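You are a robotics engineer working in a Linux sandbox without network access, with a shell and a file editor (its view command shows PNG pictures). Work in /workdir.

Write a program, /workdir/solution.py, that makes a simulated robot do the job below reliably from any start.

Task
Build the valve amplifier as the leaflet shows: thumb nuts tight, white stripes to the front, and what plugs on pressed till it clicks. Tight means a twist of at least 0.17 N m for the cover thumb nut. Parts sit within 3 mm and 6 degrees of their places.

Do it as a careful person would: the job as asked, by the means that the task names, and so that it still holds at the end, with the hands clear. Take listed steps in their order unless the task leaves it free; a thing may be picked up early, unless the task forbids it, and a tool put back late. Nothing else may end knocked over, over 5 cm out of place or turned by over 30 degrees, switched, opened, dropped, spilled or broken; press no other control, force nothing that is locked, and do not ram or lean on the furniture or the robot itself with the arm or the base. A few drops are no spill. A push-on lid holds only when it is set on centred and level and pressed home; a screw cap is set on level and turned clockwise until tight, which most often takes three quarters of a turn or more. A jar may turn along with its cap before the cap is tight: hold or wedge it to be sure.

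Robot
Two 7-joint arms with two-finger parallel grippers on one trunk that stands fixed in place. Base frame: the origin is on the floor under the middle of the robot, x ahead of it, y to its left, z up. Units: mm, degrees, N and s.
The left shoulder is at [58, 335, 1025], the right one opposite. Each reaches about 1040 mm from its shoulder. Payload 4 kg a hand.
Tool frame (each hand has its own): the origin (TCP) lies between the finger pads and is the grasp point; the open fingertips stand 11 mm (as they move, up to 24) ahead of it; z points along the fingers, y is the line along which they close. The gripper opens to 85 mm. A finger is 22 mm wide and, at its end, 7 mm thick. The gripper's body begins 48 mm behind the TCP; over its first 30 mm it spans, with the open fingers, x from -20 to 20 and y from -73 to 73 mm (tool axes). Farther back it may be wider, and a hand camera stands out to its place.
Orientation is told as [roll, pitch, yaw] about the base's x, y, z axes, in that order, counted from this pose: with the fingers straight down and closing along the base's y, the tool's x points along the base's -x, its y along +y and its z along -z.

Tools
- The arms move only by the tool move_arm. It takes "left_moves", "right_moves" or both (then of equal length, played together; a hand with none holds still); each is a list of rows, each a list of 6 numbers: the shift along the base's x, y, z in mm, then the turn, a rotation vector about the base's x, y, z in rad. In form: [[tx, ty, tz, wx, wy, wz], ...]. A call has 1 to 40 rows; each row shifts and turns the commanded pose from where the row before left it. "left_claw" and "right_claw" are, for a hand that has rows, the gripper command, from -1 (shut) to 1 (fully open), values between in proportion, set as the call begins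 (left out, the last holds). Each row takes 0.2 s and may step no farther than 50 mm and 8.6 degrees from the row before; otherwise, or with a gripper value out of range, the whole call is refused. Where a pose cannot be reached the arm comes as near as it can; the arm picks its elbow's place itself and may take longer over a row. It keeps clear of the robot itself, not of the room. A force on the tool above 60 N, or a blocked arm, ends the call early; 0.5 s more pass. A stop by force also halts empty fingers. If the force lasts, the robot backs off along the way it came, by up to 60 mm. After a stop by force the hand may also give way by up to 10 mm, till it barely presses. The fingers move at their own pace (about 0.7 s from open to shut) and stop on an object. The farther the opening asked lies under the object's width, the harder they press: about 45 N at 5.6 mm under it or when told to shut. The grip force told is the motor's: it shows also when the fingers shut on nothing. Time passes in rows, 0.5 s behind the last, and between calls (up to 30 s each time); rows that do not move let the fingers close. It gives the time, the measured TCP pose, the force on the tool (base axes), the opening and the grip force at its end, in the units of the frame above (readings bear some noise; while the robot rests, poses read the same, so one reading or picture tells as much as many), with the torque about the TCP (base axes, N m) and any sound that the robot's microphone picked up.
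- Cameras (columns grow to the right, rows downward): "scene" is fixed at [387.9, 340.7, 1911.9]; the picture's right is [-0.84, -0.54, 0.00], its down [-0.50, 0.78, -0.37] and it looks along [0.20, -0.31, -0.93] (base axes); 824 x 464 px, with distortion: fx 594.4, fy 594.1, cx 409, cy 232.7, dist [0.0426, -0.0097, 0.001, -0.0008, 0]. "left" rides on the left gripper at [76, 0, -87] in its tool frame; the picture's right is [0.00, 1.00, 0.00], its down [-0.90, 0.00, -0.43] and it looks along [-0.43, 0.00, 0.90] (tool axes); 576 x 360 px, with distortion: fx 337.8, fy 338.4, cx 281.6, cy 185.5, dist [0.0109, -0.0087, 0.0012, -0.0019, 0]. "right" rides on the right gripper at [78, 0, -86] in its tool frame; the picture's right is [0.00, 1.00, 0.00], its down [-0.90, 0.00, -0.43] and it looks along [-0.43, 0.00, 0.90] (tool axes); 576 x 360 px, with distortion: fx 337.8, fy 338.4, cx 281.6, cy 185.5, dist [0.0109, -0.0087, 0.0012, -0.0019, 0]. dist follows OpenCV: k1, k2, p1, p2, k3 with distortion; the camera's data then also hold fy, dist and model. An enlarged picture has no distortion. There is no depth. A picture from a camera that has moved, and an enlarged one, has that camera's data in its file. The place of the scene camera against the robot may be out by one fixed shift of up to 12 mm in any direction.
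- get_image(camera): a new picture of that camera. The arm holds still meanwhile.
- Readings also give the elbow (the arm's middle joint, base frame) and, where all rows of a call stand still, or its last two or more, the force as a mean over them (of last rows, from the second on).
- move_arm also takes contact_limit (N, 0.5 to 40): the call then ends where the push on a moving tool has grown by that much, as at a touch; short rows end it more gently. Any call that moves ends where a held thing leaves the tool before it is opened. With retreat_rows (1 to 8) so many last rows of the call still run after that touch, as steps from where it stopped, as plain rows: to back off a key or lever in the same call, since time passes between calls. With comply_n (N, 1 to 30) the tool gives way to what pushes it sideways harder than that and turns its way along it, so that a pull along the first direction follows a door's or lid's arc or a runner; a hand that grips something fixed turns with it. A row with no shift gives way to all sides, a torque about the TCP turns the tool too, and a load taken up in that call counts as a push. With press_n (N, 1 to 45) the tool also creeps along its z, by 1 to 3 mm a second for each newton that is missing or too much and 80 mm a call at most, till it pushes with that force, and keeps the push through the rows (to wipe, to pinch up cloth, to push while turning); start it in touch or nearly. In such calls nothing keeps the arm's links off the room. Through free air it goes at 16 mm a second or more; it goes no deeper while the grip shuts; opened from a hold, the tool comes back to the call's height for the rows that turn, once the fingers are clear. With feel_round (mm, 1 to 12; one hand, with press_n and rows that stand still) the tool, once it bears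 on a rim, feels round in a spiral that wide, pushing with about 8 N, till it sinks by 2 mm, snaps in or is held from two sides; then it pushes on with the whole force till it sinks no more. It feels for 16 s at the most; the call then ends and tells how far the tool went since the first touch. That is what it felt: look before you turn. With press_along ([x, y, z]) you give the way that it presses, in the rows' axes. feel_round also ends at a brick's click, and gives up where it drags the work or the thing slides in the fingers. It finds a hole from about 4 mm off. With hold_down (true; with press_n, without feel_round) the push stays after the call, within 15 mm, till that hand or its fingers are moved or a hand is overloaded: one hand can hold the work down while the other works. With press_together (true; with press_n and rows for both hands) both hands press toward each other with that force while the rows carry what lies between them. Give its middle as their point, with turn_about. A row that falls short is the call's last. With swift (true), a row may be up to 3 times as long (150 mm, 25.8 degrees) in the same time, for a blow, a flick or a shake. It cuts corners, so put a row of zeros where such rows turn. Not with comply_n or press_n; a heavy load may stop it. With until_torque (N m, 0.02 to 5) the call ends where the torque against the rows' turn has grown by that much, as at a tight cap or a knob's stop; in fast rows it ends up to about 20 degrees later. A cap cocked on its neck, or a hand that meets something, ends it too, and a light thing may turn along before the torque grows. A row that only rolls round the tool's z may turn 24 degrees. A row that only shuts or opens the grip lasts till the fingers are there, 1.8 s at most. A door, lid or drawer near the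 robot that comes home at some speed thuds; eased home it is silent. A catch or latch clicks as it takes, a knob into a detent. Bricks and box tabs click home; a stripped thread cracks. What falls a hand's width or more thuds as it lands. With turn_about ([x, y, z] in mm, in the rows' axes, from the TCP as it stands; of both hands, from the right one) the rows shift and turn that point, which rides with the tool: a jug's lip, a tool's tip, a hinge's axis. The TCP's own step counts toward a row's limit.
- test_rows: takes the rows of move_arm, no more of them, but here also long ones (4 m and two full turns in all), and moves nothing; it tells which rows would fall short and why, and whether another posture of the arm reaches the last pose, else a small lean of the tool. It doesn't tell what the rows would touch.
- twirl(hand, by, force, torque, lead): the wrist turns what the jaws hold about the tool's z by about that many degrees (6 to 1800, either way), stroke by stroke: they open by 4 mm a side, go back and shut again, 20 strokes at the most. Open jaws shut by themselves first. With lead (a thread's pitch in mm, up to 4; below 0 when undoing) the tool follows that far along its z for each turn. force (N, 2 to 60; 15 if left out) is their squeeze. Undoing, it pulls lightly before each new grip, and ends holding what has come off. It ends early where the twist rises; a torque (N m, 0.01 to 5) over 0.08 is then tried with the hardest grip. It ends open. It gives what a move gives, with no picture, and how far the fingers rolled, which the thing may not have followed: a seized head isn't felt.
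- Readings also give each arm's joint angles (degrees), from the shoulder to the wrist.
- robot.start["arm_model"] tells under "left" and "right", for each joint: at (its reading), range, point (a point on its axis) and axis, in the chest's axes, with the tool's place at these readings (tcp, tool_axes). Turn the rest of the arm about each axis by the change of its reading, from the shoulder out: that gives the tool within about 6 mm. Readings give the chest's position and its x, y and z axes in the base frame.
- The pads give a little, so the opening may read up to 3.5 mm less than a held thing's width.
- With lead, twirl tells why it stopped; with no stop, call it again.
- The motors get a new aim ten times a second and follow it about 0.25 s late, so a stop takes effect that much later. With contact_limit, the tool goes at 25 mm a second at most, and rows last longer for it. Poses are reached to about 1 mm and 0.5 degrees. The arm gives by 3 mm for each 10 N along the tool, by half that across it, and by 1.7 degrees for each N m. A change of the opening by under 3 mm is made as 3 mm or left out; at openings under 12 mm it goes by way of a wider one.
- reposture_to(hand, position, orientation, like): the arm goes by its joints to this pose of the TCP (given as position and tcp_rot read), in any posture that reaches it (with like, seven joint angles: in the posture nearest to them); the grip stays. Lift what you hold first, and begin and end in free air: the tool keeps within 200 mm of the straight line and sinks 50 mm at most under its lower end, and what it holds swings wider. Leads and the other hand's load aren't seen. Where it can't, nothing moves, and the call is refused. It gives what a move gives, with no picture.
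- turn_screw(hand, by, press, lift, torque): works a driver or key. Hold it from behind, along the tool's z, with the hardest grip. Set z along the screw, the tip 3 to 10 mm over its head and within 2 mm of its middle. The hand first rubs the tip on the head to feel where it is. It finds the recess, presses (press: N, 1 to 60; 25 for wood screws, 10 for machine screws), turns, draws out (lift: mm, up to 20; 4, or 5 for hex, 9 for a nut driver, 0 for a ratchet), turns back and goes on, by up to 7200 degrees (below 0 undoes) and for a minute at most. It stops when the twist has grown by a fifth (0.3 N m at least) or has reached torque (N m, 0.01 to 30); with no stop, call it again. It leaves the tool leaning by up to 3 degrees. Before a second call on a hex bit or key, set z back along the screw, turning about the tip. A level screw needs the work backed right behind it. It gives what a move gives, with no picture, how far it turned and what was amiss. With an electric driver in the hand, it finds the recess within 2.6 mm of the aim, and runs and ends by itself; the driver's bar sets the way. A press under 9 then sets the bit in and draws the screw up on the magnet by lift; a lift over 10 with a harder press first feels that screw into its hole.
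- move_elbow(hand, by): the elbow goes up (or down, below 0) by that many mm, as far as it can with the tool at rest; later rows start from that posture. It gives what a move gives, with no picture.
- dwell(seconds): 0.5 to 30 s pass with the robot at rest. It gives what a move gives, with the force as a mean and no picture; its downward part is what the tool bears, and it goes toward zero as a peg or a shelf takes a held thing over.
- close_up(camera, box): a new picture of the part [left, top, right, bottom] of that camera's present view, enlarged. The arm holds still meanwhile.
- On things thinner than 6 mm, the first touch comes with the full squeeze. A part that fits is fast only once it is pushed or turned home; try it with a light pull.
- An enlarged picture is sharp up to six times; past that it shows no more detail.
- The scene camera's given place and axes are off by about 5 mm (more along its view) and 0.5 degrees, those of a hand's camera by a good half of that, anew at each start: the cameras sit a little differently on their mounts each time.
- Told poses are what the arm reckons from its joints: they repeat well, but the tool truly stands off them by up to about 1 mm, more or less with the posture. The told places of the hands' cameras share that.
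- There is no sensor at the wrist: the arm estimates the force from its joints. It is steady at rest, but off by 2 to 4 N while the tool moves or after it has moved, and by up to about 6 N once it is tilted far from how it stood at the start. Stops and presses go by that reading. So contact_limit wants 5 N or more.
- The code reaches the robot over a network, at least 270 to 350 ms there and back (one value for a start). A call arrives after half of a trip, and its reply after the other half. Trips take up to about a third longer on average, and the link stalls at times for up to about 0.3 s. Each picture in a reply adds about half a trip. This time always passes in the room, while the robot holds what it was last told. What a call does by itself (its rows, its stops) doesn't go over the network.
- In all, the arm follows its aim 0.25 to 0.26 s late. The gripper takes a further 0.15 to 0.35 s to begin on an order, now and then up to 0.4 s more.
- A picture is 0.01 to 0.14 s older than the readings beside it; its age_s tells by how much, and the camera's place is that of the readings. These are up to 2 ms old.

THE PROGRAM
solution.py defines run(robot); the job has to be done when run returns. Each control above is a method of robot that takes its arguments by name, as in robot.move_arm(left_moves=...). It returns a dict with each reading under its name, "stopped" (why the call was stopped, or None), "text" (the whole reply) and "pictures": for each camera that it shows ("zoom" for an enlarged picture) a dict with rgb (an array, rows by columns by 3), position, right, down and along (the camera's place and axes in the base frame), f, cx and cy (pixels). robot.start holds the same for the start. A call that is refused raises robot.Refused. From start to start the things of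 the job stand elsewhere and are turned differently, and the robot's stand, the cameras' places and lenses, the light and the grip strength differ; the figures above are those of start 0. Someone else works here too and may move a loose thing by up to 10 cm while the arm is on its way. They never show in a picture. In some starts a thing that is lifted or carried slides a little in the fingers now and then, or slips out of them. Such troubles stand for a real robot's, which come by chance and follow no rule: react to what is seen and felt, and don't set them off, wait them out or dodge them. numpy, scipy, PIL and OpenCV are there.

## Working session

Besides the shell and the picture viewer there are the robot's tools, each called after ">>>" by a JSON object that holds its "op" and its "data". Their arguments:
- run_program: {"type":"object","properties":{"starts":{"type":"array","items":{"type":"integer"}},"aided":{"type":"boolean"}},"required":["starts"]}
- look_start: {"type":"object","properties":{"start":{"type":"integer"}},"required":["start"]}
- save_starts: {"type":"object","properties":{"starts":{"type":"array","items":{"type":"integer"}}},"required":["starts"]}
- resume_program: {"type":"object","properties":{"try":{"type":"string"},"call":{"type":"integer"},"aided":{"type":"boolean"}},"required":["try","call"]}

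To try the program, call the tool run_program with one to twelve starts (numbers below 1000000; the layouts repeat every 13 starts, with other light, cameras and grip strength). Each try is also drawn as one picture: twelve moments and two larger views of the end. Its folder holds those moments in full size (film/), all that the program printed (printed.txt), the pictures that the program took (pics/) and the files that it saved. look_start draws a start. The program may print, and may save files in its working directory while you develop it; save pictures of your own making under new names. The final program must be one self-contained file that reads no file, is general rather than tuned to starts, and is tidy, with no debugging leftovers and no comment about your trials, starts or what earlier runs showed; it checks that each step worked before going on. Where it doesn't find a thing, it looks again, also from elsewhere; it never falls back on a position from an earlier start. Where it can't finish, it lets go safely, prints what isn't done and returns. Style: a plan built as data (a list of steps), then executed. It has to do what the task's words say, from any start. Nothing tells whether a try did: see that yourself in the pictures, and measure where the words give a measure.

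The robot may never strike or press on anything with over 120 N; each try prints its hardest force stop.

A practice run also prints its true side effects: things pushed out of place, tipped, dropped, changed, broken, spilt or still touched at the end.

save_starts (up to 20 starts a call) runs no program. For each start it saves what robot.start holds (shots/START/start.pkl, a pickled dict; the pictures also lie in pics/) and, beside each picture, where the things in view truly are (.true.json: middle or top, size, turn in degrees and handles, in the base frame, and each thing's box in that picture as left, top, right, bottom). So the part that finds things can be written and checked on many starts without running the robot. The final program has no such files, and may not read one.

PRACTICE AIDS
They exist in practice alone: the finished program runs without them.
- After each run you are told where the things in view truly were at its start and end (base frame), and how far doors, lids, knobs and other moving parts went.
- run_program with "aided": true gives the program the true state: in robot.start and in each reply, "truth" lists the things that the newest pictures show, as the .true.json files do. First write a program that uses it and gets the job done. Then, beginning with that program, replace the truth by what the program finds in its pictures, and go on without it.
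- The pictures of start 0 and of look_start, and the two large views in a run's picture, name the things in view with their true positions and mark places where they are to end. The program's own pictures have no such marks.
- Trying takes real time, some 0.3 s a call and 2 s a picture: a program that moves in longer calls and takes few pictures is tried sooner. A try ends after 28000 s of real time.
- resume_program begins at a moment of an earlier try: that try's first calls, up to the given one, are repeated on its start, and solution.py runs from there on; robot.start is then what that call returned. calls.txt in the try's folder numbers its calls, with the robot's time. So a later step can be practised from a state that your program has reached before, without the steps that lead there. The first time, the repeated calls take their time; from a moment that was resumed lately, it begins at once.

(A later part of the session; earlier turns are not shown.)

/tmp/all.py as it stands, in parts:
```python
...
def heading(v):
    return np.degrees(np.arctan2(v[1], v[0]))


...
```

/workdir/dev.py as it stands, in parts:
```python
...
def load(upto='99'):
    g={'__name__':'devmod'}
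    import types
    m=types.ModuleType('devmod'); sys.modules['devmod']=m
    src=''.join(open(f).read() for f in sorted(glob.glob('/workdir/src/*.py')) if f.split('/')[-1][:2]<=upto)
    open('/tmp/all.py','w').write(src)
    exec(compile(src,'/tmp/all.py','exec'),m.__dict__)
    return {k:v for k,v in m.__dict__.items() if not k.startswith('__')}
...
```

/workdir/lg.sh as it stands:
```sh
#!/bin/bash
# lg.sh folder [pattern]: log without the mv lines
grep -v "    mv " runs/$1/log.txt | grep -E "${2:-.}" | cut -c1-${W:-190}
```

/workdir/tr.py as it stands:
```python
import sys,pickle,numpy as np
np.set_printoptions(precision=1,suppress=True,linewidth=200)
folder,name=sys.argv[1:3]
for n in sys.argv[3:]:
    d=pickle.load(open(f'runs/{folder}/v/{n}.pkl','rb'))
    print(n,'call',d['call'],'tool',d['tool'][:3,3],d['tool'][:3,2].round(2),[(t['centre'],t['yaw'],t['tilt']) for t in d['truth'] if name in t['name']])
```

View /workdir/view/vv.png

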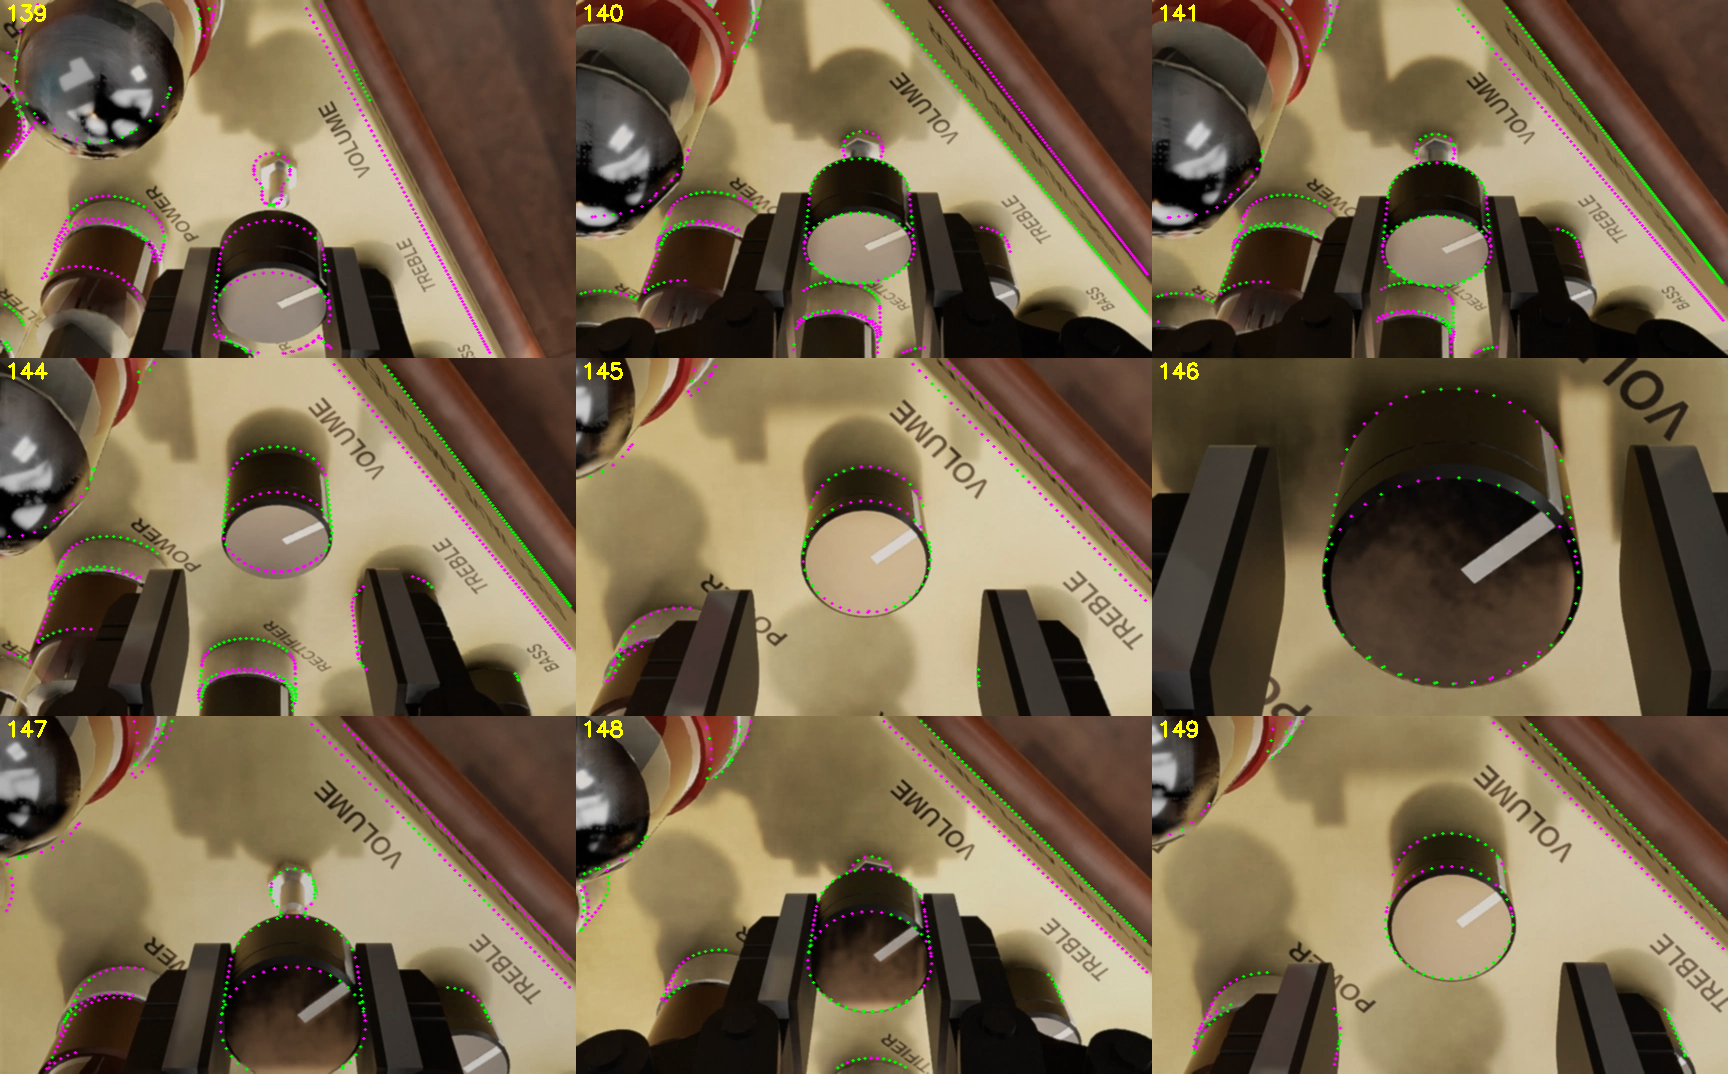

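```bash
cd /workdir && cat > t57.py <<'EOF'
import sys,glob,pickle,numpy as np
import dev; globals().update(dev.load())
for folder in sys.argv[1:]:
    fs=sorted(glob.glob(folder+'/v/*.pkl'),key=lambda f:int(f.split('/')[-1][:-4]))
    last=None; out=[]
    for f in fs:
        d=pickle.load(open(f,'rb'))
        if d['chassis'] is None or not d['truth']: continue
        t=[t for t in d['truth'] if 'chassis' in t['name']]
        if not t: continue
        t=t[0]; key=(t['centre'],t['yaw'])
        if key!=last: out.append(f"\n v{f.split('/')[-1][:-4]} call {d['call']} TRUE {key}:"); last=key; prev=None
        e=np.r_[d['chassis'][:3,3]-t['centre']+[0,0,5],heading(d['chassis'][:3,0])-t['yaw']]
        if prev is None or abs(e-prev).max()>1.0: out.append(f"v{f.split('/')[-1][:-4]}{e}"); prev=e
    print(folder,*out)
EOF
OMP_NUM_THREADS=1 python3 t57.py runs/021_start14{3,5,6,7,8}; grep -E "feel_round" runs/021*/log.txt | grep call | cut -c1-420
```

```text
runs/021_start143 
 v11 call 19 TRUE ([634.0, -67.0, 816.0], -92.0): v11[ 1.4 -0.5 -1.   0.6] v15[ 1.7 -1.6 -0.8  0.6] v20[ 0.6 -1.2 -0.6  0.6] v24[ 2.6 -1.3 -1.   0.6] v28[ 0.1 -0.1 -1.   0.6] v32[ 0.2 -1.1  0.1  0.7] v50[-0.8  0.4 -0.6  0.6] v91[-2.   0.1 -0.7  0.7] v104[-0.5  0.5 -1.1  0.6] v111[-1.4  1.6 -1.2  0.5] v118[ 0.9 -0.6 -1.   0.6] v124[ 2.9 -0.7 -1.3  0.7] v140[ 1.1 -0.3  0.1  0.7] v141[ 3.2  0.7 -1.3  0.7] v148[ 2.   0.  -0.9  0.8] v156[ 1.7 -1.1 -1.1  0.4] v157[ 2.  -0.1 -0.9  0.7]
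runs/021_start145 
 v11 call 19 TRUE ([700.0, -20.0, 816.0], -90.0): v11[ 0.1 -0.8  0.8 -0.3] v19[-0.4  0.5  0.1 -0.3] v24[-1.7 -0.6  0.8 -0.3] v27[ 0.3 -0.3  0.9 -0.3] v36[-0.8  0.9  0.3 -0.4] v47[ 0.2  0.   1.1 -0.3] v78[-0.1  0.  -0.4 -0.2] v111[-0.6 -0.1  0.6 -0.2] v118[-1.7 -0.8  0.4 -0.3] v122[-0.6 -0.   0.6 -0.4] v134[-0.2 -1.   0.6 -0.4] v145[-0.1 -3.   0.8 -0.2] v153[-0.  -0.7  0.4 -0.4]
runs/021_start146 
 v11 call 19 TRUE ([700.0, 30.0, 816.0], -90.0): v11[-0.9  0.9 -0.5  0.3] v14[ 0.3 -0.3 -0.3  0.3] v30[-0.8  0.2  0.6  0.2] v40[-0.8 -0.  -0.4  0.3] v71[-1.2  1.1 -0.4  0.3] v72[-1.3 -0.2 -0.6  0.3] v83[-0.9  0.8 -0.3  0.3] v125[-2.1  1.4 -0.7  0.2] v131[-0.5  0.9 -0.5  0.2] v139[-1.5  1.9 -0.6  0.3] v146[ 0.2  0.4 -0.4  0.3]
runs/021_start147 
 v11 call 20 TRUE ([700.0, -20.0, 816.0], -90.0): v11[-0.  -1.   0.6  0.1] 
 v37 call 202 TRUE ([700.0, -21.0, 816.0], -90.0): v37[0.3 0.4 0.5 0. ] 
 v39 call 285 TRUE ([700.0, -20.0, 816.0], -90.0): v39[ 0.8 -0.5  0.1 -0. ] v50[-0.3 -0.9  0.6  0. ] 
 v57 call 351 TRUE ([700.0, -21.0, 816.0], -90.0): v57[-0.2  0.4  0.4 -0. ] 
 v105 call 500 TRUE ([701.0, -21.0, 816.0], -90.0): v105[-1.1  0.8  0.1  0.1] v183[ 0.1  0.2 -0.  -0.1] v194[ 0.2  1.5  0.  -0.3] v202[ 0.1  0.2  0.1 -0. ] v215[ 0.3  1.2  0.4 -0. ] 
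 v217 call 852 TRUE ([701.0, -20.0, 816.0], -90.0): v217[-0.1  0.   0.4 -0. ]
runs/021_start148 
 v11 call 19 TRUE ([700.0, -20.0, 816.0], -90.0): v11[-0.7 -0.6  1.8 -0.2] v14[-1.9  0.3 -0.3 -0.4] v19[-0.7  0.4  0.1 -0.1] v24[-1.  -0.7  1.8 -0.2] 
 v27 call 160 TRUE ([699.0, -20.0, 816.0], -90.0): v27[ 0.8 -1.4  1.1 -0.1] v30[0.3 0.8 1.1 0.1] v36[-1.2  1.3  1.2  0. ] v47[-0.2 -0.2  1.8  0.1] v50[-0.7 -0.7  0.6  0.1] v89[0.4 0.5 0.8 0.1] v98[-0.2 -0.5  2.1  0. ] v101[-1.2 -0.3  0.8  0.1] v104[0.2 0.1 1.5 0. ] v112[-0.7  0.1  0.4  0.1] v118[-4.3 -0.5  1.5  0.1] v119[-5.6 -2.   1.7  0. ] v123[-6.3 -1.   1.7  0.1] v124[-3.9 -1.7  1.8  0.1] v132[ 0.  -0.2  1.1  0.2] v138[-3.3  0.6  1.8  0.1] 
 v149 call 642 TRUE ([698.0, -20.0, 816.0], -89.0): v149[-2.3  0.6  1.8 -0.9] v150[ 1.3  0.4  1.5 -0.6] v164[ 0.  -0.1  0.9 -0.7]
runs/021_start143/log.txt:[492 v127 988s]   call move_arm {'press_n': 9, 'press_along': [0, 0, -1], 'feel_round': 4} stopped in row 3 (right hand): it sank and bears again, or is held from two sides; the commanded pose is now t [] [-1.7, 2.0, 2.7] 25.5 ['the right tool went since the first touch: [-0.8, 0.5, -10.0]']
runs/021_start143/log.txt:[550 v143 1070s]   call move_arm {'press_n': 9, 'press_along': [0, 0, -1], 'feel_round': 4} stopped in row 3 (right hand): it sank and bears again, or is held from two sides; the commanded pose is now t [] [-1.5, 2.0, 2.7] 25.5 ['the right tool went since the first touch: [-0.6, 0.0, -9.8]']
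runs/021_start143/log.txt:[624 v163 1171s]   call move_arm {'press_n': 9, 'press_along': [0, 0, -1], 'feel_round': 4} stopped in row 3 (right hand): it sank and bears again, or is held from two sides; the commanded pose is now t [] [-2.7, 1.3, 1.8] 25.9 ['the right tool went since the first touch: [-1.3, -0.2, -10.3]']
runs/021_start145/log.txt:[600 v143 1220s]   call move_arm {'press_n': 9, 'press_along': [0, 0, -1], 'feel_round': 4} stopped in row 3 (right hand): it sank and bears again, or is held from two sides; the commanded pose is now t [] [2.1, 1.9, 1.0] 26.0 ['the right tool went since the first touch: [1.8, 5.3, -11.5]']
runs/021_start145/log.txt:[638 v155 1277s]   call move_arm {'press_n': 9, 'press_along': [0, 0, -1], 'feel_round': 4} stopped in row 3 (right hand): it sank and bears again, or is held from two sides; the commanded pose is now t [] [1.7, 0.0, -0.2] 25.7 ['the right tool went since the first touch: [-1.3, -0.6, -10.4]']
runs/021_start147/log.txt:[528 v115 1071s]   call move_arm {'press_n': 9, 'press_along': [0, 0, -1], 'feel_round': 4} stopped in row 3 (left hand): it sank and bears again, or is held from two sides; the commanded pose is now th [] [1.1, -0.3, 0.2] 27.9 ['the left tool went since the first touch: [-2.8, 2.2, -9.5]']
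runs/021_start147/log.txt:[696 v176 1636s]   call move_arm {'press_n': 9, 'press_along': [0, 0, -1], 'feel_round': 4} stopped in row 3 (left hand): it sank and bears again, or is held from two sides; the commanded pose is now th [] [1.6, 2.6, 2.0] 30.9 ['the left tool went since the first touch: [3.5, -5.6, -7.8]']
runs/021_start147/log.txt:[844 v216 1918s]   call move_arm {'press_n': 9, 'press_along': [0, 0, -1], 'feel_round': 4} stopped in row 3 (right hand): it sank and bears again, or is held from two sides; the commanded pose is now t [] [-1.9, 0.2, 0.3] 25.5 ['the right tool went since the first touch: [-0.9, -1.0, 0.2]']
runs/021_start148/log.txt:[435 v92 932s]   call move_arm {'press_n': 9, 'press_along': [0, 0, -1], 'feel_round': 4} stopped in row 3 (right hand): it sank and bears again, or is held from two sides; the commanded pose is now t [] [0.2, -1.5, 0.7] 28.1 ['the right tool went since the first touch: [-3.0, -2.3, -9.6]']
runs/021_start148/log.txt:[541 v122 1111s]   call move_arm {'press_n': 9, 'press_along': [0, 0, -1], 'feel_round': 4} stopped in row 3 (right hand): it sank and bears again, or is held from two sides; the commanded pose is now t [] [1.4, 0.2, -1.4] 25.6 ['the right tool went since the first touch: [5.3, 1.4, -9.7]']
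runs/021_start148/log.txt:[619 v143 1236s]   call move_arm {'press_n': 9, 'press_along': [0, 0, -1], 'feel_round': 4} stopped in row 3 (right hand): it sank and bears again, or is held from two sides; the commanded pose is now t [] [-0.1, -1.0, 0.7] 25.6 ['the right tool went since the first touch: [2.6, 0.3, -11.7]']
runs/021_start148/log.txt:[676 v158 1324s]   call move_arm {'press_n': 9, 'press_along': [0, 0, -1], 'feel_round': 4} stopped in row 3 (right hand): it sank and bears again, or is held from two sides; the commanded pose is now t [] [-0.2, -0.6, 1.1] 25.6 ['the right tool went since the first touch: [-2.0, -0.1, -9.8]']
runs/021_start149/log.txt:[178 v34 402s]   call move_arm {'press_n': 9, 'press_along': [0, 0, -1], 'feel_round': 4} stopped in row 3 (right hand): it sank and bears again, or is held from two sides; the commanded pose is now t [] [-0.2, -1.0, 0.3] 25.6 ['the right tool went since the first touch: [-3.0, 1.1, -6.4]']
runs/021_start149/log.txt:[732 v200 1470s]   call move_arm {'press_n': 9, 'press_along': [0, 0, -1], 'feel_round': 4} stopped in row 3 (left hand): it sank and bears again, or is held from two sides; the commanded pose is now th [] [0.8, 0.9, 1.8] 25.9 ['the left tool went since the first touch: [-1.1, 0.6, -9.3]']
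runs/021_start149/log.txt:[764 v208 1525s]   call move_arm {'press_n': 9, 'press_along': [0, 0, -1], 'feel_round': 4} stopped in row 3 (right hand): it sank and bears again, or is held from two sides; the commanded pose is now t [] [-1.0, -0.5, 1.0] 25.6 ['the right tool went since the first touch: [1.6, -2.4, -11.6]']
```

```bash
cd /workdir && cat src/40_view.py
```

```text
# ---------------------------------------------------------------------------
# Pictures, and fitting a shape to its edges in them
# ---------------------------------------------------------------------------

class View:
    """A picture without distortion, and the pose of its camera (x right, y down, z ahead)."""

    def __init__(self, picture):
        self.hands, self.tool, self.width = [], None, None  # the hand that took it: as a body, and as its readings
        u, _, vt = np.linalg.svd(np.c_[picture["right"], picture["down"], picture["along"]])
        self.pose = self.told = pose(u @ vt, picture["position"])
        self.f, self.centre = picture["f"], np.array([picture["cx"], picture["cy"]])
        self.rgb = cv2.GaussianBlur(np.asarray(picture["rgb"], np.float32), (0, 0), 0.7)
        self.size, self.softer = np.array(self.rgb.shape[1::-1]), {}

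    @property
    def eye(self):
        return self.pose[:3, 3]

    def project(self, points):
        p = (np.asarray(points, float) - self.eye) @ self.pose[:3, :3]
        return p[..., :2] / np.maximum(p[..., 2:], 1e-3) * self.f + self.centre

    def rays(self, pixels):
        p = (np.asarray(pixels, float) - self.centre) / self.f
        return unit(np.concatenate([p, np.ones_like(p[..., :1])], -1) @ self.pose[:3, :3].T)

    def grain(self, points):
        """The size of a pixel in mm at these points."""
        return (np.asarray(points, float) - self.eye) @ self.pose[:3, 2] / self.f

    def shows(self, pixels, margin=2):
        return np.all((pixels >= margin) & (pixels <= self.size - 1 - margin), axis=-1)

    def holds(self, body):
        """Whether some of the body may be in the picture."""
        grain = self.grain(body.middle)
        return grain > 0 and self.shows(self.project(body.middle), -body.shape.radius / grain)

    def blurred(self, pixels):
        if pixels not in self.softer:
            self.softer[pixels] = cv2.GaussianBlur(self.rgb, (0, 0), pixels)
        return self.softer[pixels]

    def sample(self, pixels, image=None):
        image = self.rgb if image is None else image
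        flat = np.asarray(pixels, np.float32).reshape(-1, 2)
        padded = np.resize(flat, (-(-len(flat) // 1024), 1024, 2))
        values = cv2.remap(image, padded, None, cv2.INTER_LINEAR, borderMode=cv2.BORDER_REPLICATE)
        return values.reshape(-1, *image.shape[2:])[:len(flat)].reshape(*pixels.shape[:-1], *image.shape[2:])


class Outline:
    """The edges of a body that a view should show, with the change of colour expected across each."""

    def __init__(self, view, body, others, spacing):
        self.view = view
        local, tangents = body.shape.edges(apply(inverse(body.pose), view.eye), spacing)
        points = apply(body.pose, local)
        keep = view.shows(view.project(points), 4) & (view.grain(points) > 0)
        self.local, self.tangents = local[keep], tangents[keep]
        points, pixels, normals = self.at(body.pose)
        grain, reach = view.grain(points), np.linalg.norm(points - view.eye, axis=1)
        beside = normals * np.maximum(0.3 / grain, 1.0)[:, None]
        (d0, m0, o0), (d1, m1, o1) = (trace([body, *others, *view.hands], view.eye, view.rays(pixels + side * beside))
                                      for side in (-1, 1))
        slack = 2.5 + 3 * grain
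        own = ((o0 == 0) & (np.abs(d0 - reach) < slack + 2)) | ((o1 == 0) & (np.abs(d1 - reach) < slack + 2))
        hidden = ((o0 != 0) & (d0 < reach - 2)) | ((o1 != 0) & (d1 < reach - 2)) | (np.minimum(d0, d1) < reach - slack - 3)
        step = PALETTE[m1] - PALETTE[m0]
        vague = SHINY[m0] | SHINY[m1] | (m0 < 0) | (m1 < 0)
        clear = (m0 != m1) & (vague | (np.linalg.norm(step, axis=1) > 30))
        sides = np.c_[m0, m1]
        unsure = np.isin(sides, [MATERIAL["glass"], MATERIAL["pins"]]).any(1) & ((o0 != o1) | SHINY[sides].all(1))
        keep = own & ~hidden & clear & ~unsure
        self.local, self.tangents = self.local[keep], self.tangents[keep]
        self.step, self.vague = unit(step[keep]), (vague | (np.abs(step.mean(1)) < 20))[keep]
        self.strength = np.where(vague, 26, np.clip(0.25 * np.linalg.norm(step, axis=1), 13, 26))[keep]

    def at(self, T):
        """The edge points with the body at this pose, their pixels and their normals in the picture."""
        points = apply(T, self.local)
        pixels = self.view.project(points)
        along = unit(self.view.project(points + 0.1 * self.tangents @ T[:3, :3].T) - pixels)
        return points, pixels, np.c_[-along[:, 1], along[:, 0]]

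    def responses(self, T, reach):
        """How much the picture looks like each edge, at offsets (mm) across it."""
        points, pixels, normals = self.at(T)
        grain = self.view.grain(points)
        pitch = max(np.median(grain) * 0.7, reach / 25)
        count = int(np.ceil(reach / pitch)) + 3
        offsets = np.arange(-count, count + 1) * pitch
        spots = pixels[:, None] + normals[:, None] * (offsets / grain[:, None])[..., None]
        along = np.c_[normals[:, 1], -normals[:, 0]][:, None]
        colours = sum(self.view.sample(spots + k * along) for k in (-1.5, 0, 1.5)) / 3
        change = (colours[:, 4:] - colours[:, :-4] + colours[:, 3:-1] - colours[:, 1:-3]) / 1.5
        signed = np.maximum(np.einsum("ijk,ik->ij", change, self.step), 0)
        response = np.where(self.vague[:, None], 0.7 * np.linalg.norm(change, axis=2), signed)
        return offsets[2:-2], response * self.view.shows(spots[:, 2:-2])

    def measure(self, T, reach):
        """For each edge point: the offset (mm) of the likeliest edge nearby, and its weight."""
        offsets, response = self.responses(T, reach)
        inner = response[:, 1:-1]
        peak = (inner >= response[:, :-2]) & (inner > response[:, 2:])
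        merit = peak * inner / (inner + 60) * np.exp(-0.5 * (offsets[1:-1] / reach) ** 2)
        rows, best = np.arange(len(response)), merit.argmax(1) + 1
        before, here, after = (response[rows, best + k] for k in (-1, 0, 1))
        fraction = np.clip(0.5 * (after - before) / np.maximum(2 * here - before - after, 1e-6), -0.5, 0.5)
        weight = np.clip(1.3 * here / self.strength - 0.3, 0, 1) * (merit.max(1) > 0)
        return offsets[best] + fraction * (offsets[1] - offsets[0]), weight

    def jacobian(self, T, about):
        """How each edge point moves across its edge (mm) with a shift, and a turn about a point."""
        points, pixels, normals = self.at(T)
        slant = -np.sum(normals * (pixels - self.view.centre), axis=1) / self.view.f
        across = np.c_[normals, slant] @ self.view.pose[:3, :3].T
        return np.c_[across, np.cross(points - about, across)]


@dataclass
class Fit:
    pose: np.ndarray
    support: float = 0.0  # the share of the expected edges that were seen
    count: int = 0  # how many edge points were seen
    information: np.ndarray = None  # inverse covariance of the pose, about the shape's middle


def belief(shifts, turns, axes=np.eye(3)):
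    """The inverse covariance of a pose with these deviations (mm, degrees) along and about the axes."""
    frame = np.kron(np.eye(2), axes)
    return frame @ np.diag(1 / np.r_[np.broadcast_to(shifts, 3), np.radians(np.broadcast_to(turns, 3))] ** 2) @ frame.T


def fit_edges(views, body, prior, others=(), reaches=(3, 2, 1, 0.6), spacing=2.0):
    """Moves a body till its edges lie on those of the pictures. The others may hide it or lie behind it."""
    T, start, about = body.pose, body.pose, body.middle
    views = [view for view in views if view.holds(body)]
    fit = Fit(T)
    for reach in reaches:
        outlines = [Outline(view, Body(body.shape, T), others, spacing) for view in views]
        outlines = [outline for outline in outlines if len(outline.local) > 3]
        if not outlines:
            return Fit(T)
        for _ in range(2):
            rows, offsets, weights, noise = [], [], [], []
            for outline in outlines:
                grain = np.median(outline.view.grain(apply(T, outline.local)))
                offset, weight = outline.measure(T, max(reach, 1.5 * grain))
                rows.append(outline.jacobian(T, about))
                offsets.append(offset)
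                weights.append(weight)
                noise.append(np.full(len(offset), max(0.15, 0.5 * grain)))
            J, offsets, weights, noise = np.vstack(rows), *map(np.concatenate, (offsets, weights, noise))
            so_far, step = motion(start, T, about), np.zeros(6)
            for scale in (reach, reach / 2, reach / 3, reach / 4):
                misfit = (offsets - J @ step) / np.maximum(scale, noise)
                w = weights / (1 + misfit ** 2) ** 2 / (3 * np.maximum(noise, scale / 2)) ** 2
                information = J.T @ (J * w[:, None])
                step = np.linalg.solve(information + prior, J.T @ (w * offsets) - prior @ so_far)
            T = twist(step, about) @ T
        seen = weights * (np.abs(offsets - J @ step) < 3 * noise)
        fit = Fit(T, seen.sum() / len(seen), int(seen.sum()), information)
    return fit


def slide_to_edges(views, body, motions, others=(), blur=1.0):
    """The pose, out of those that these small motions give, whose edges show best. blur is in mm."""
    poses = np.asarray(motions) @ body.pose
    scores = np.zeros(len(poses))
    for view in (view for view in views if view.holds(body)):
        outline = Outline(view, body, others, max(2.0, body.shape.radius / 30))
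        if len(outline.local) > 3:
            points, _, normals = outline.at(body.pose)
            soft = max(1, blur / np.median(view.grain(points)))
            image = view.blurred(round(2 * soft) / 2)
            pixels = view.project(carried(poses, outline.local))
            change = view.sample(pixels + soft * normals, image) - view.sample(pixels - soft * normals, image)
            response = np.where(outline.vague, 0.7 * np.linalg.norm(change, axis=2), np.sum(change * outline.step, 2))
            scores += np.sum(np.tanh(response / 40) * view.shows(pixels), 1)
    return poses[scores.argmax()] if scores.any() else body.pose


def lattice(reach, pitch, axes=np.eye(3)):
    """Shifts on a grid, up to the reach along each of the axes."""
    steps = [np.arange(-(r // pitch), r // pitch + 1) * pitch for r in np.broadcast_to(reach, 3)]
    return np.array([shift(axes @ offset) for offset in itertools.product(*steps)])
```

```bash
cd /workdir && grep -E "v11[5-9] .*chassis|v12[0-4] .*chassis" runs/021_start148/log.txt | cut -c1-120;  OMP_NUM_THREADS=1 python3 vv.py runs/021_start148 111 117 118 119
```

```text
[524 v117 1079s] chassis 0.52 70 [-3.6 -0.7  1.2 -0.  -0.  -0. ]
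[526 v118 1082s] chassis 0.54 71 [-1.3 -1.6  0.1 -0.  -0.  -0. ]
[528 v119 1084s] chassis 0.55 74 [-0.3  0.2 -0.1 -0.  -0.   0. ]
[533 v120 1091s] chassis 0.55 71 [-0.1 -0.4  0.1 -0.  -0.  -0. ]
[535 v121 1093s] chassis 0.54 71 [-0.  1.  0. -0.  0.  0.]
[537 v122 1095s] chassis 0.54 71 [-0.3  0.2  0.   0.  -0.   0. ]
[549 v123 1121s] chassis 0.55 60 [ 2.4 -0.7  0.   0.  -0.  -0. ]
```

View /workdir/view/vv.png

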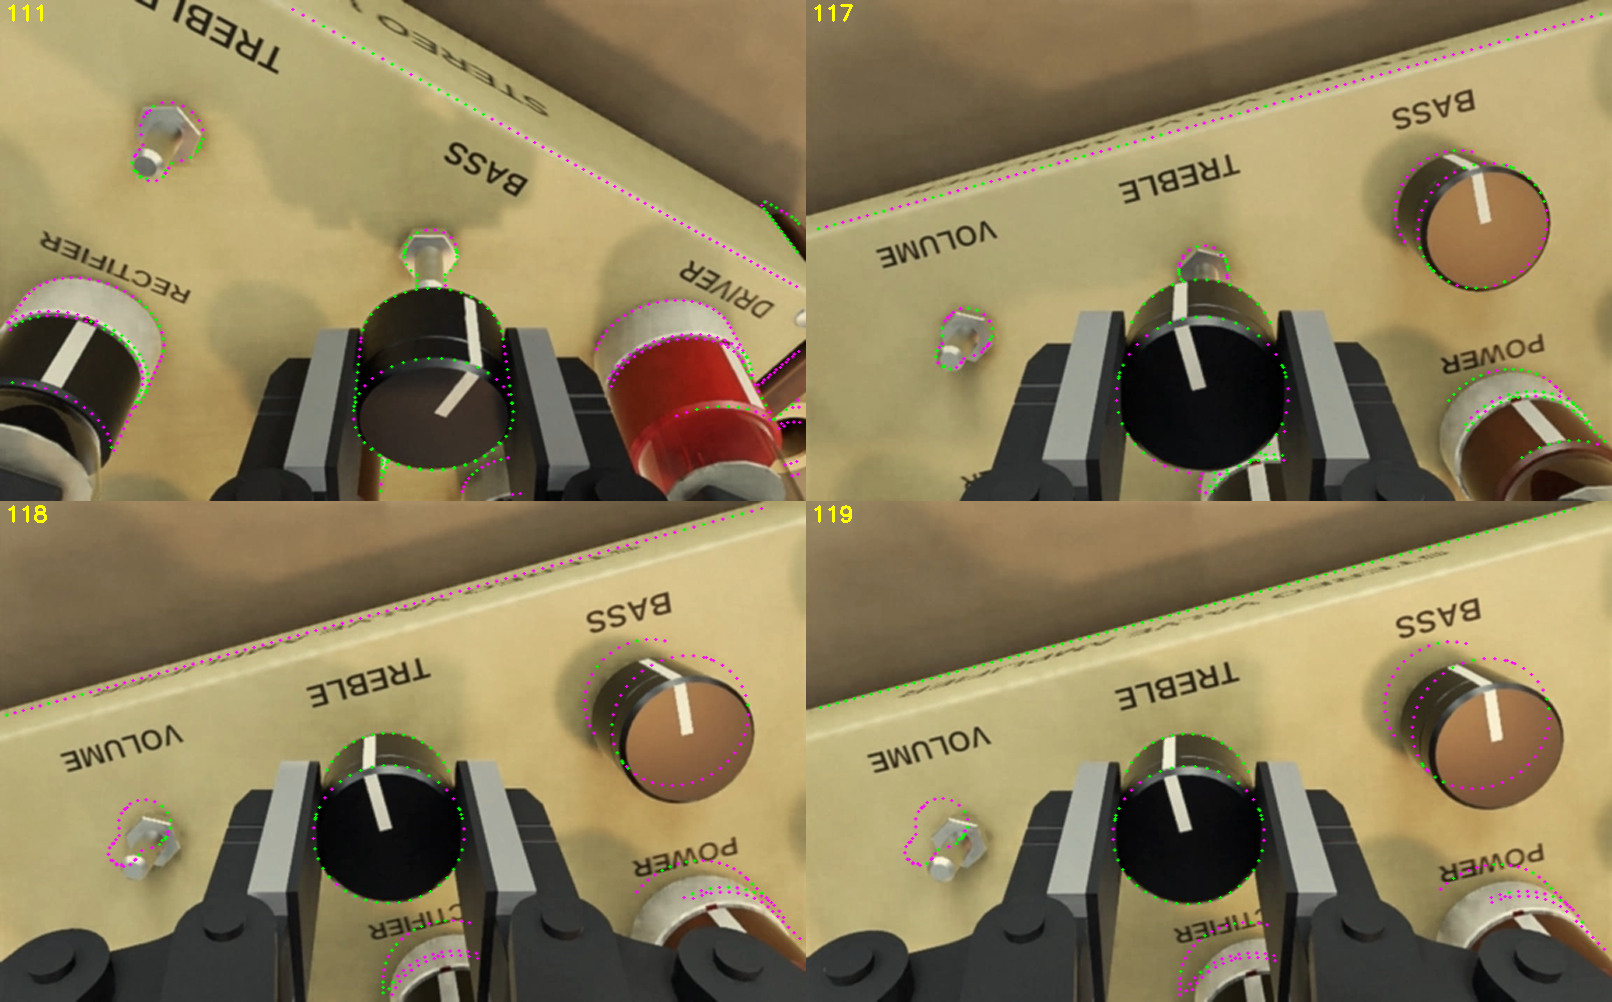

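```bash
cd /workdir && W=170 ./lg.sh 021_start148 'plan cap|PRINT.*cap|review True cap' | head -20;  python3 tr.py 021_start148 capac 42 43; W=170 ./lg.sh 021_start149 'plan cap|PRINT.*cap|review True cap|searched' | head -60; W=170 ./lg.sh 021_start146 'plan cap|PRINT.*cap|review True cap|searched' | head -30; OMP_NUM_THREADS=1 python3 vv.py runs/021_start148 1 2 3 4
```

```text
[266 v37 608s] plan capacitor [735.1 193.4 801.4] 0 left 2.7 margin 9.0 w 30 tilts 20 20 to [759.6  33.1 823.9] 0 True
[268 v38 614s] review True capacitor 0 [735.1 193.4 801.4] [-1.9  0.6 -0.4] 0.93 154 4.4 3.7
[273 v43 614s] plan capacitor [733.3 194.  801. ] 0 left 3.2 margin 9.0 w 30 tilts 20 20 to [759.6  33.1 823.9] 0 True
[276 v44 629s] review True capacitor 0 [733.3 194.  801. ] [ 1.9 -0.3  0.3] 0.97 98 3.8 3.8
[296 v49 657s] PRINT done: put on capacitor 1
[296 v49 657s] PRINT   no capacitor can be gripped
[297 v49 665s] PRINT   no capacitor can be gripped
[298 v49 671s] PRINT   no capacitor can be gripped
[299 v49 678s] PRINT   no capacitor can be gripped
[300 v49 684s] PRINT   no capacitor can be gripped
[301 v49 691s] PRINT   no capacitor can be gripped
[302 v49 697s] PRINT   no capacitor can be gripped
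[302 v49 697s] PRINT FAILED put on capacitor 2
42 call 272 tool [580.9 192.2 937.8] [ 0.8 -0.  -0.7] [([735.0, 195.0, 799.0], -60.0, 0), ([588.0, 304.0, 776.0], -67.0, 91)]
43 call 273 tool [580.9 192.2 937.8] [ 0.8 -0.  -0.7] [([735.0, 195.0, 799.0], -60.0, 0), ([588.0, 304.0, 776.0], -67.0, 91)]
[297 v45 661s] plan capacitor [710.5 167.9 775.3] 88 left 33.7 margin 5.0 w 29 tilts 36 52 to [655.  194.9 775.1] 0 False
[299 v46 668s] review True capacitor 89 [710.5 167.9 775.3] [ 0.2  0.4 -0.1] 0.63 106 4.0 4.0
[313 v49 694s] plan capacitor [654.4 195.4 798.6] 0 left 2.3 margin 9.0 w 30 tilts 20 20 to [761.3  32.1 823.8] 0 True
[315 v50 699s] review True capacitor 0 [654.4 195.4 798.6] [0.3 1.2 0.4] 0.91 147 4.8 4.5
[317 v51 702s] review True capacitor 0 [654.7 196.6 799. ] [-0.3 -1.  -0.1] 0.78 136 4.8 4.7
[319 v52 706s] review True capacitor 0 [654.4 195.6 798.9] [-0.6  1.4  0.3] 0.91 154 4.5 4.2
[321 v53 710s] review True capacitor 0 [653.9 197.  799.2] [ 0.1 -0.3 -0.1] 0.92 108 4.6 4.6
[323 v54 712s] review True capacitor 0 [653.9 196.7 799.1] [-0.1 -0.   0. ] 0.9 104 4.3 4.3
[325 v55 716s] review True capacitor 0 [653.8 196.7 799.1] [ 0.8 -0.2 -0. ] 0.93 156 4.9 4.8
[327 v56 720s] review True capacitor 0 [654.6 196.5 799.1] [-0.   0.7  0.2] 0.92 157 4.6 4.4
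[329 v57 724s] review True capacitor 0 [654.6 197.2 799.3] [-0.4 -0.4 -0.2] 0.88 106 4.8 4.7
[331 v58 727s] review True capacitor 0 [654.2 196.8 799.1] [-0.2  0.2 -0.2] 0.86 103 4.5 4.5
[331 v58 727s] PRINT   a capacitor could not be seen well enough
[332 v58 730s] plan capacitor [653.9 197.  798.9] 0 left 2.2 margin 9.0 w 30 tilts 20 20 to [761.3  32.1 823.8] 0 True
[334 v59 734s] review True capacitor 0 [653.9 197.  798.9] [ 1.2 -0.   0.2] 0.91 159 4.7 4.7
[336 v60 738s] review True capacitor 0 [655.1 197.  799.1] [-0.5 -0.7 -0.1] 0.79 137 4.8 4.7
[338 v61 742s] review True capacitor 0 [654.6 196.3 799. ] [-0.5  1.2  0.1] 0.91 147 4.4 4.1
[340 v62 745s] review True capacitor 0 [654.1 197.6 799.1] [-0.2 -1.1 -0.1] 0.91 107 4.6 4.4
[342 v63 747s] review True capacitor 0 [653.9 196.4 799. ] [-0.1  0.4  0.1] 0.93 109 4.4 4.4
[344 v64 751s] review True capacitor 0 [653.8 196.9 799.1] [ 0.4 -0.2  0. ] 0.92 154 4.9 4.8
[346 v65 755s] review True capacitor 0 [654.2 196.7 799.1] [0.4 0.6 0.1] 0.95 162 4.6 4.5
[348 v66 758s] review True capacitor 0 [654.6 197.4 799.2] [-0.6 -0.6 -0.1] 0.86 103 4.8 4.7
[350 v67 762s] review True capacitor 0 [654.1 196.8 799.1] [-0.3  0.1 -0.2] 0.87 104 4.5 4.5
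[350 v67 762s] PRINT   a capacitor could not be seen well enough
[351 v67 765s] plan capacitor [653.8 196.9 798.9] 0 left 2.2 margin 9.0 w 30 tilts 20 20 to [761.3  32.1 823.8] 0 True
[353 v68 769s] review True capacitor 0 [653.8 196.9 798.9] [1.  0.3 0.2] 0.91 157 4.7 4.6
[355 v69 773s] review True capacitor 0 [654.8 197.3 799.1] [-0.  -1.1 -0.1] 0.82 142 4.8 4.7
[357 v70 776s] review True capacitor 0 [654.7 196.1 799. ] [-0.7  1.1  0.1] 0.93 156 4.5 4.2
[359 v71 780s] review True capacitor 0 [654.1 197.2 799.2] [ 0.  -0.4 -0.1] 0.92 107 4.6 4.6
[361 v72 782s] review True capacitor 0 [654.1 196.8 799.1] [-0.   0.2  0. ] 0.93 106 4.3 4.3
[363 v73 785s] review True capacitor 0 [654.  197.1 799.1] [ 0.1 -0.5  0. ] 0.95 161 4.9 4.8
[365 v74 789s] review True capacitor 0 [654.2 196.5 799.1] [0.2 0.7 0.2] 0.93 158 4.6 4.4
[367 v75 793s] review True capacitor 0 [654.4 197.3 799.3] [-0.5 -0.5 -0.2] 0.88 106 4.8 4.7
[369 v76 796s] review True capacitor 0 [653.9 196.8 799.1] [ 0.   0.1 -0.2] 0.86 102 4.5 4.5
[369 v76 796s] PRINT   a capacitor could not be seen well enough
[370 v76 799s] plan capacitor [654.  196.9 798.9] 0 left 2.2 margin 9.0 w 30 tilts 20 20 to [761.3  32.1 823.8] 0 True
[372 v77 804s] review True capacitor 0 [654.  196.9 798.9] [0.9 0.1 0.2] 0.9 158 4.8 4.7
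[374 v78 807s] review True capacitor 0 [654.9 197.1 799.1] [-0.4 -0.6 -0.1] 0.86 148 4.8 4.7
[376 v79 812s] review True capacitor 0 [654.5 196.5 799. ] [-0.6  0.7  0.1] 0.91 147 4.5 4.3
[378 v80 815s] review True capacitor 0 [653.8 197.2 799.1] [ 0.1 -0.5 -0.1] 0.94 109 4.5 4.5
[380 v81 817s] review True capacitor 0 [654.  196.6 799.1] [0.2 0.1 0. ] 0.91 107 4.3 4.4
[382 v82 820s] review True capacitor 0 [654.1 196.7 799.1] [ 0.2 -0.2  0. ] 0.94 160 4.9 4.9
[384 v83 825s] review True capacitor 0 [654.3 196.5 799.1] [0.2 0.7 0.2] 0.93 157 4.5 4.5
[386 v84 830s] review True capacitor 0 [654.5 197.3 799.3] [-0.4 -0.4 -0.2] 0.87 103 4.8 4.7
[388 v85 833s] review True capacitor 0 [654.2 196.9 799.1] [-0.3  0.2 -0.2] 0.87 103 4.6 4.6
[388 v85 833s] PRINT   a capacitor could not be seen well enough
[389 v85 836s] plan capacitor [653.9 197.1 798.9] 0 left 2.2 margin 9.0 w 30 tilts 20 20 to [761.3  32.1 823.8] 0 True
[391 v86 842s] review True capacitor 0 [653.9 197.1 798.9] [ 1.  -0.   0.2] 0.93 161 4.8 4.6
[393 v87 846s] review True capacitor 0 [654.9 197.  799.1] [-0.4 -0.7 -0.1] 0.81 140 4.9 4.7
[395 v88 850s] review True capacitor 1 [654.5 196.4 799. ] [-0.5  0.9  0.1] 0.88 144 4.5 4.3
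[397 v89 854s] review True capacitor 0 [654.  197.3 799.1] [-0.2 -0.6 -0. ] 0.92 107 4.6 4.5
[402 v94 854s] plan capacitor [653.9 196.6 799.2] 1 left 9.7 margin 9.0 w 30 tilts 20 20 to [761.3  32.1 823.8] 0 True
[404 v95 865s] review True capacitor 0 [653.9 196.6 799.2] [ 0.5 -0.2 -0.2] 0.89 95 2.3 2.3
[424 v100 899s] PRINT done: put on capacitor 1
[439 v104 926s] plan capacitor [619.5 335.  774.5] 87 left 38.0 margin 1.5 w 29 tilts 30 60 to [655.7 336.2 775.1] 0 False
[441 v105 935s] review True capacitor 91 [619.5 335.  774.5] [0.7 0.3 3. ] 0.8 126 3.4 3.0
[454 v108 958s] plan capacitor [654.8 335.6 798.5] 0 left 3.3 margin 9.0 w 30 tilts 30 30 to [761.3 -71.5 823.2] 0 True
[456 v109 962s] review True capacitor 0 [654.8 335.6 798.5] [ 0.9 -0.3  0.4] 0.9 147 4.7 4.7
[458 v110 965s] review True capacitor 0 [655.7 335.3 799. ] [-0.3 -0.   0.2] 0.93 153 4.5 4.5
[464 v116 965s] plan capacitor [655.4 335.5 799.3] 1 left 6.4 margin 9.0 w 30 tilts 29 30 to [761.3 -71.5 823.2] 0 True
[35 v16 84s] searched []
[37 v17 87s] searched [('cover', array([ 600., -428.,  774.]), 0)]
[275 v41 604s] plan capacitor [733.9 246.  799. ] 0 left 2.8 margin 9.0 w 30 tilts 20 20 to [760.7  82.2 822.8] 0 True
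[277 v42 611s] review True capacitor 0 [733.9 246.  799. ] [ 0.7 -0.7  0.2] 0.95 162 4.0 3.7
[279 v44 611s] plan capacitor [734.5 245.3 799.2] 1 left 3.2 margin 9.0 w 30 tilts 20 20 to [760.7  82.2 822.8] 0 True
[282 v45 624s] review True capacitor 0 [734.5 245.3 799.2] [-1.   0.6  0.1] 0.95 101 3.6 3.2
[303 v50 653s] PRINT done: put on capacitor 1
[303 v50 653s] plan capacitor [552.5 174.4 776. ] 88 right 27.0 margin 9.0 w 29 tilts 43 45 to [733.8 246.  775.5] 0 False
[308 v52 669s] review True capacitor 90 [552.5 174.4 776. ] [-1.4  1.3  2.5] 0.77 136 3.4 3.4
[310 v53 671s] review True capacitor 90 [551.1 175.7 778.5] [ 0.  -0.1  0.2] 0.76 135 3.4 3.4
[312 v54 673s] review True capacitor 90 [551.1 175.6 778.7] [ 0.5 -0.1 -0.5] 0.76 136 3.5 3.5
[314 v55 675s] review True capacitor 90 [551.7 175.5 778.2] [-0.9  0.6  0.8] 0.76 138 3.4 3.4
[316 v56 678s] review True capacitor 89 [550.7 176.1 778.9] [ 0.9 -0.6 -0.6] 0.77 137 3.4 3.4
[316 v56 678s] PRINT   a capacitor could not be seen well enough
[317 v56 681s] plan capacitor [551.6 175.5 778.3] 89 right 25.9 margin 9.0 w 30 tilts 51 38 to [572.2 385.4 775.3] 0 False
[319 v57 689s] review True capacitor 92 [551.6 175.5 778.3] [ 1.2 -0.2 -0.1] 0.54 107 3.7 3.6
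[334 v61 714s] plan capacitor [574.6 384.4 798.8] 0 left 4.2 margin 9.0 w 31 tilts 20 20 to [761.  -21.1 822.8] 0 True
[336 v62 722s] review True capacitor 0 [574.6 384.4 798.8] [-0.5  2.4  0.5] 0.91 147 4.1 3.4
[341 v67 722s] plan capacitor [574.1 386.8 799.5] 0 left 4.7 margin 9.0 w 31 tilts 20 20 to [761.  -21.1 822.8] 0 True
[344 v68 737s] review True capacitor 0 [574.1 386.8 799.5] [-0.2  0.1 -0.1] 0.94 98 2.7 2.7
[367 v74 772s] PRINT done: put on capacitor 2
[395 v83 826s] searched []
[397 v84 829s] searched []
[399 v85 832s] searched [('power valve', array([734., 316., 808.]), 0)]
[401 v86 838s] searched []
[403 v87 840s] searched []
[405 v88 843s] searched [('power valve', array([574., 315., 808.]), 0)]
[433 v100 889s] searched []
[435 v101 891s] searched []
[437 v102 894s] searched [('power valve', array([734., 315., 808.]), 0)]
```

```bash
cd /workdir && wc -l src/*.py && cat cfg.txt && ls runs | tail -12
```

```text
    98 src/10_geom.py
   231 src/20_shape.py
   156 src/30_parts.py
   190 src/40_view.py
   104 src/50_arm.py
    71 src/52_room.py
   394 src/53_find.py
   138 src/54_look.py
   229 src/55_hand.py
   270 src/57_plan.py
   181 src/60_work.py
   357 src/62_job.py
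    63 src/90_dev.py
  2482 total
dict(tries=7,limit=6000)
020_start145
020_start146
020_start147
020_start148
020_start149
021_start143
021_start144
021_start145
021_start146
021_start147
021_start148
021_start149
```

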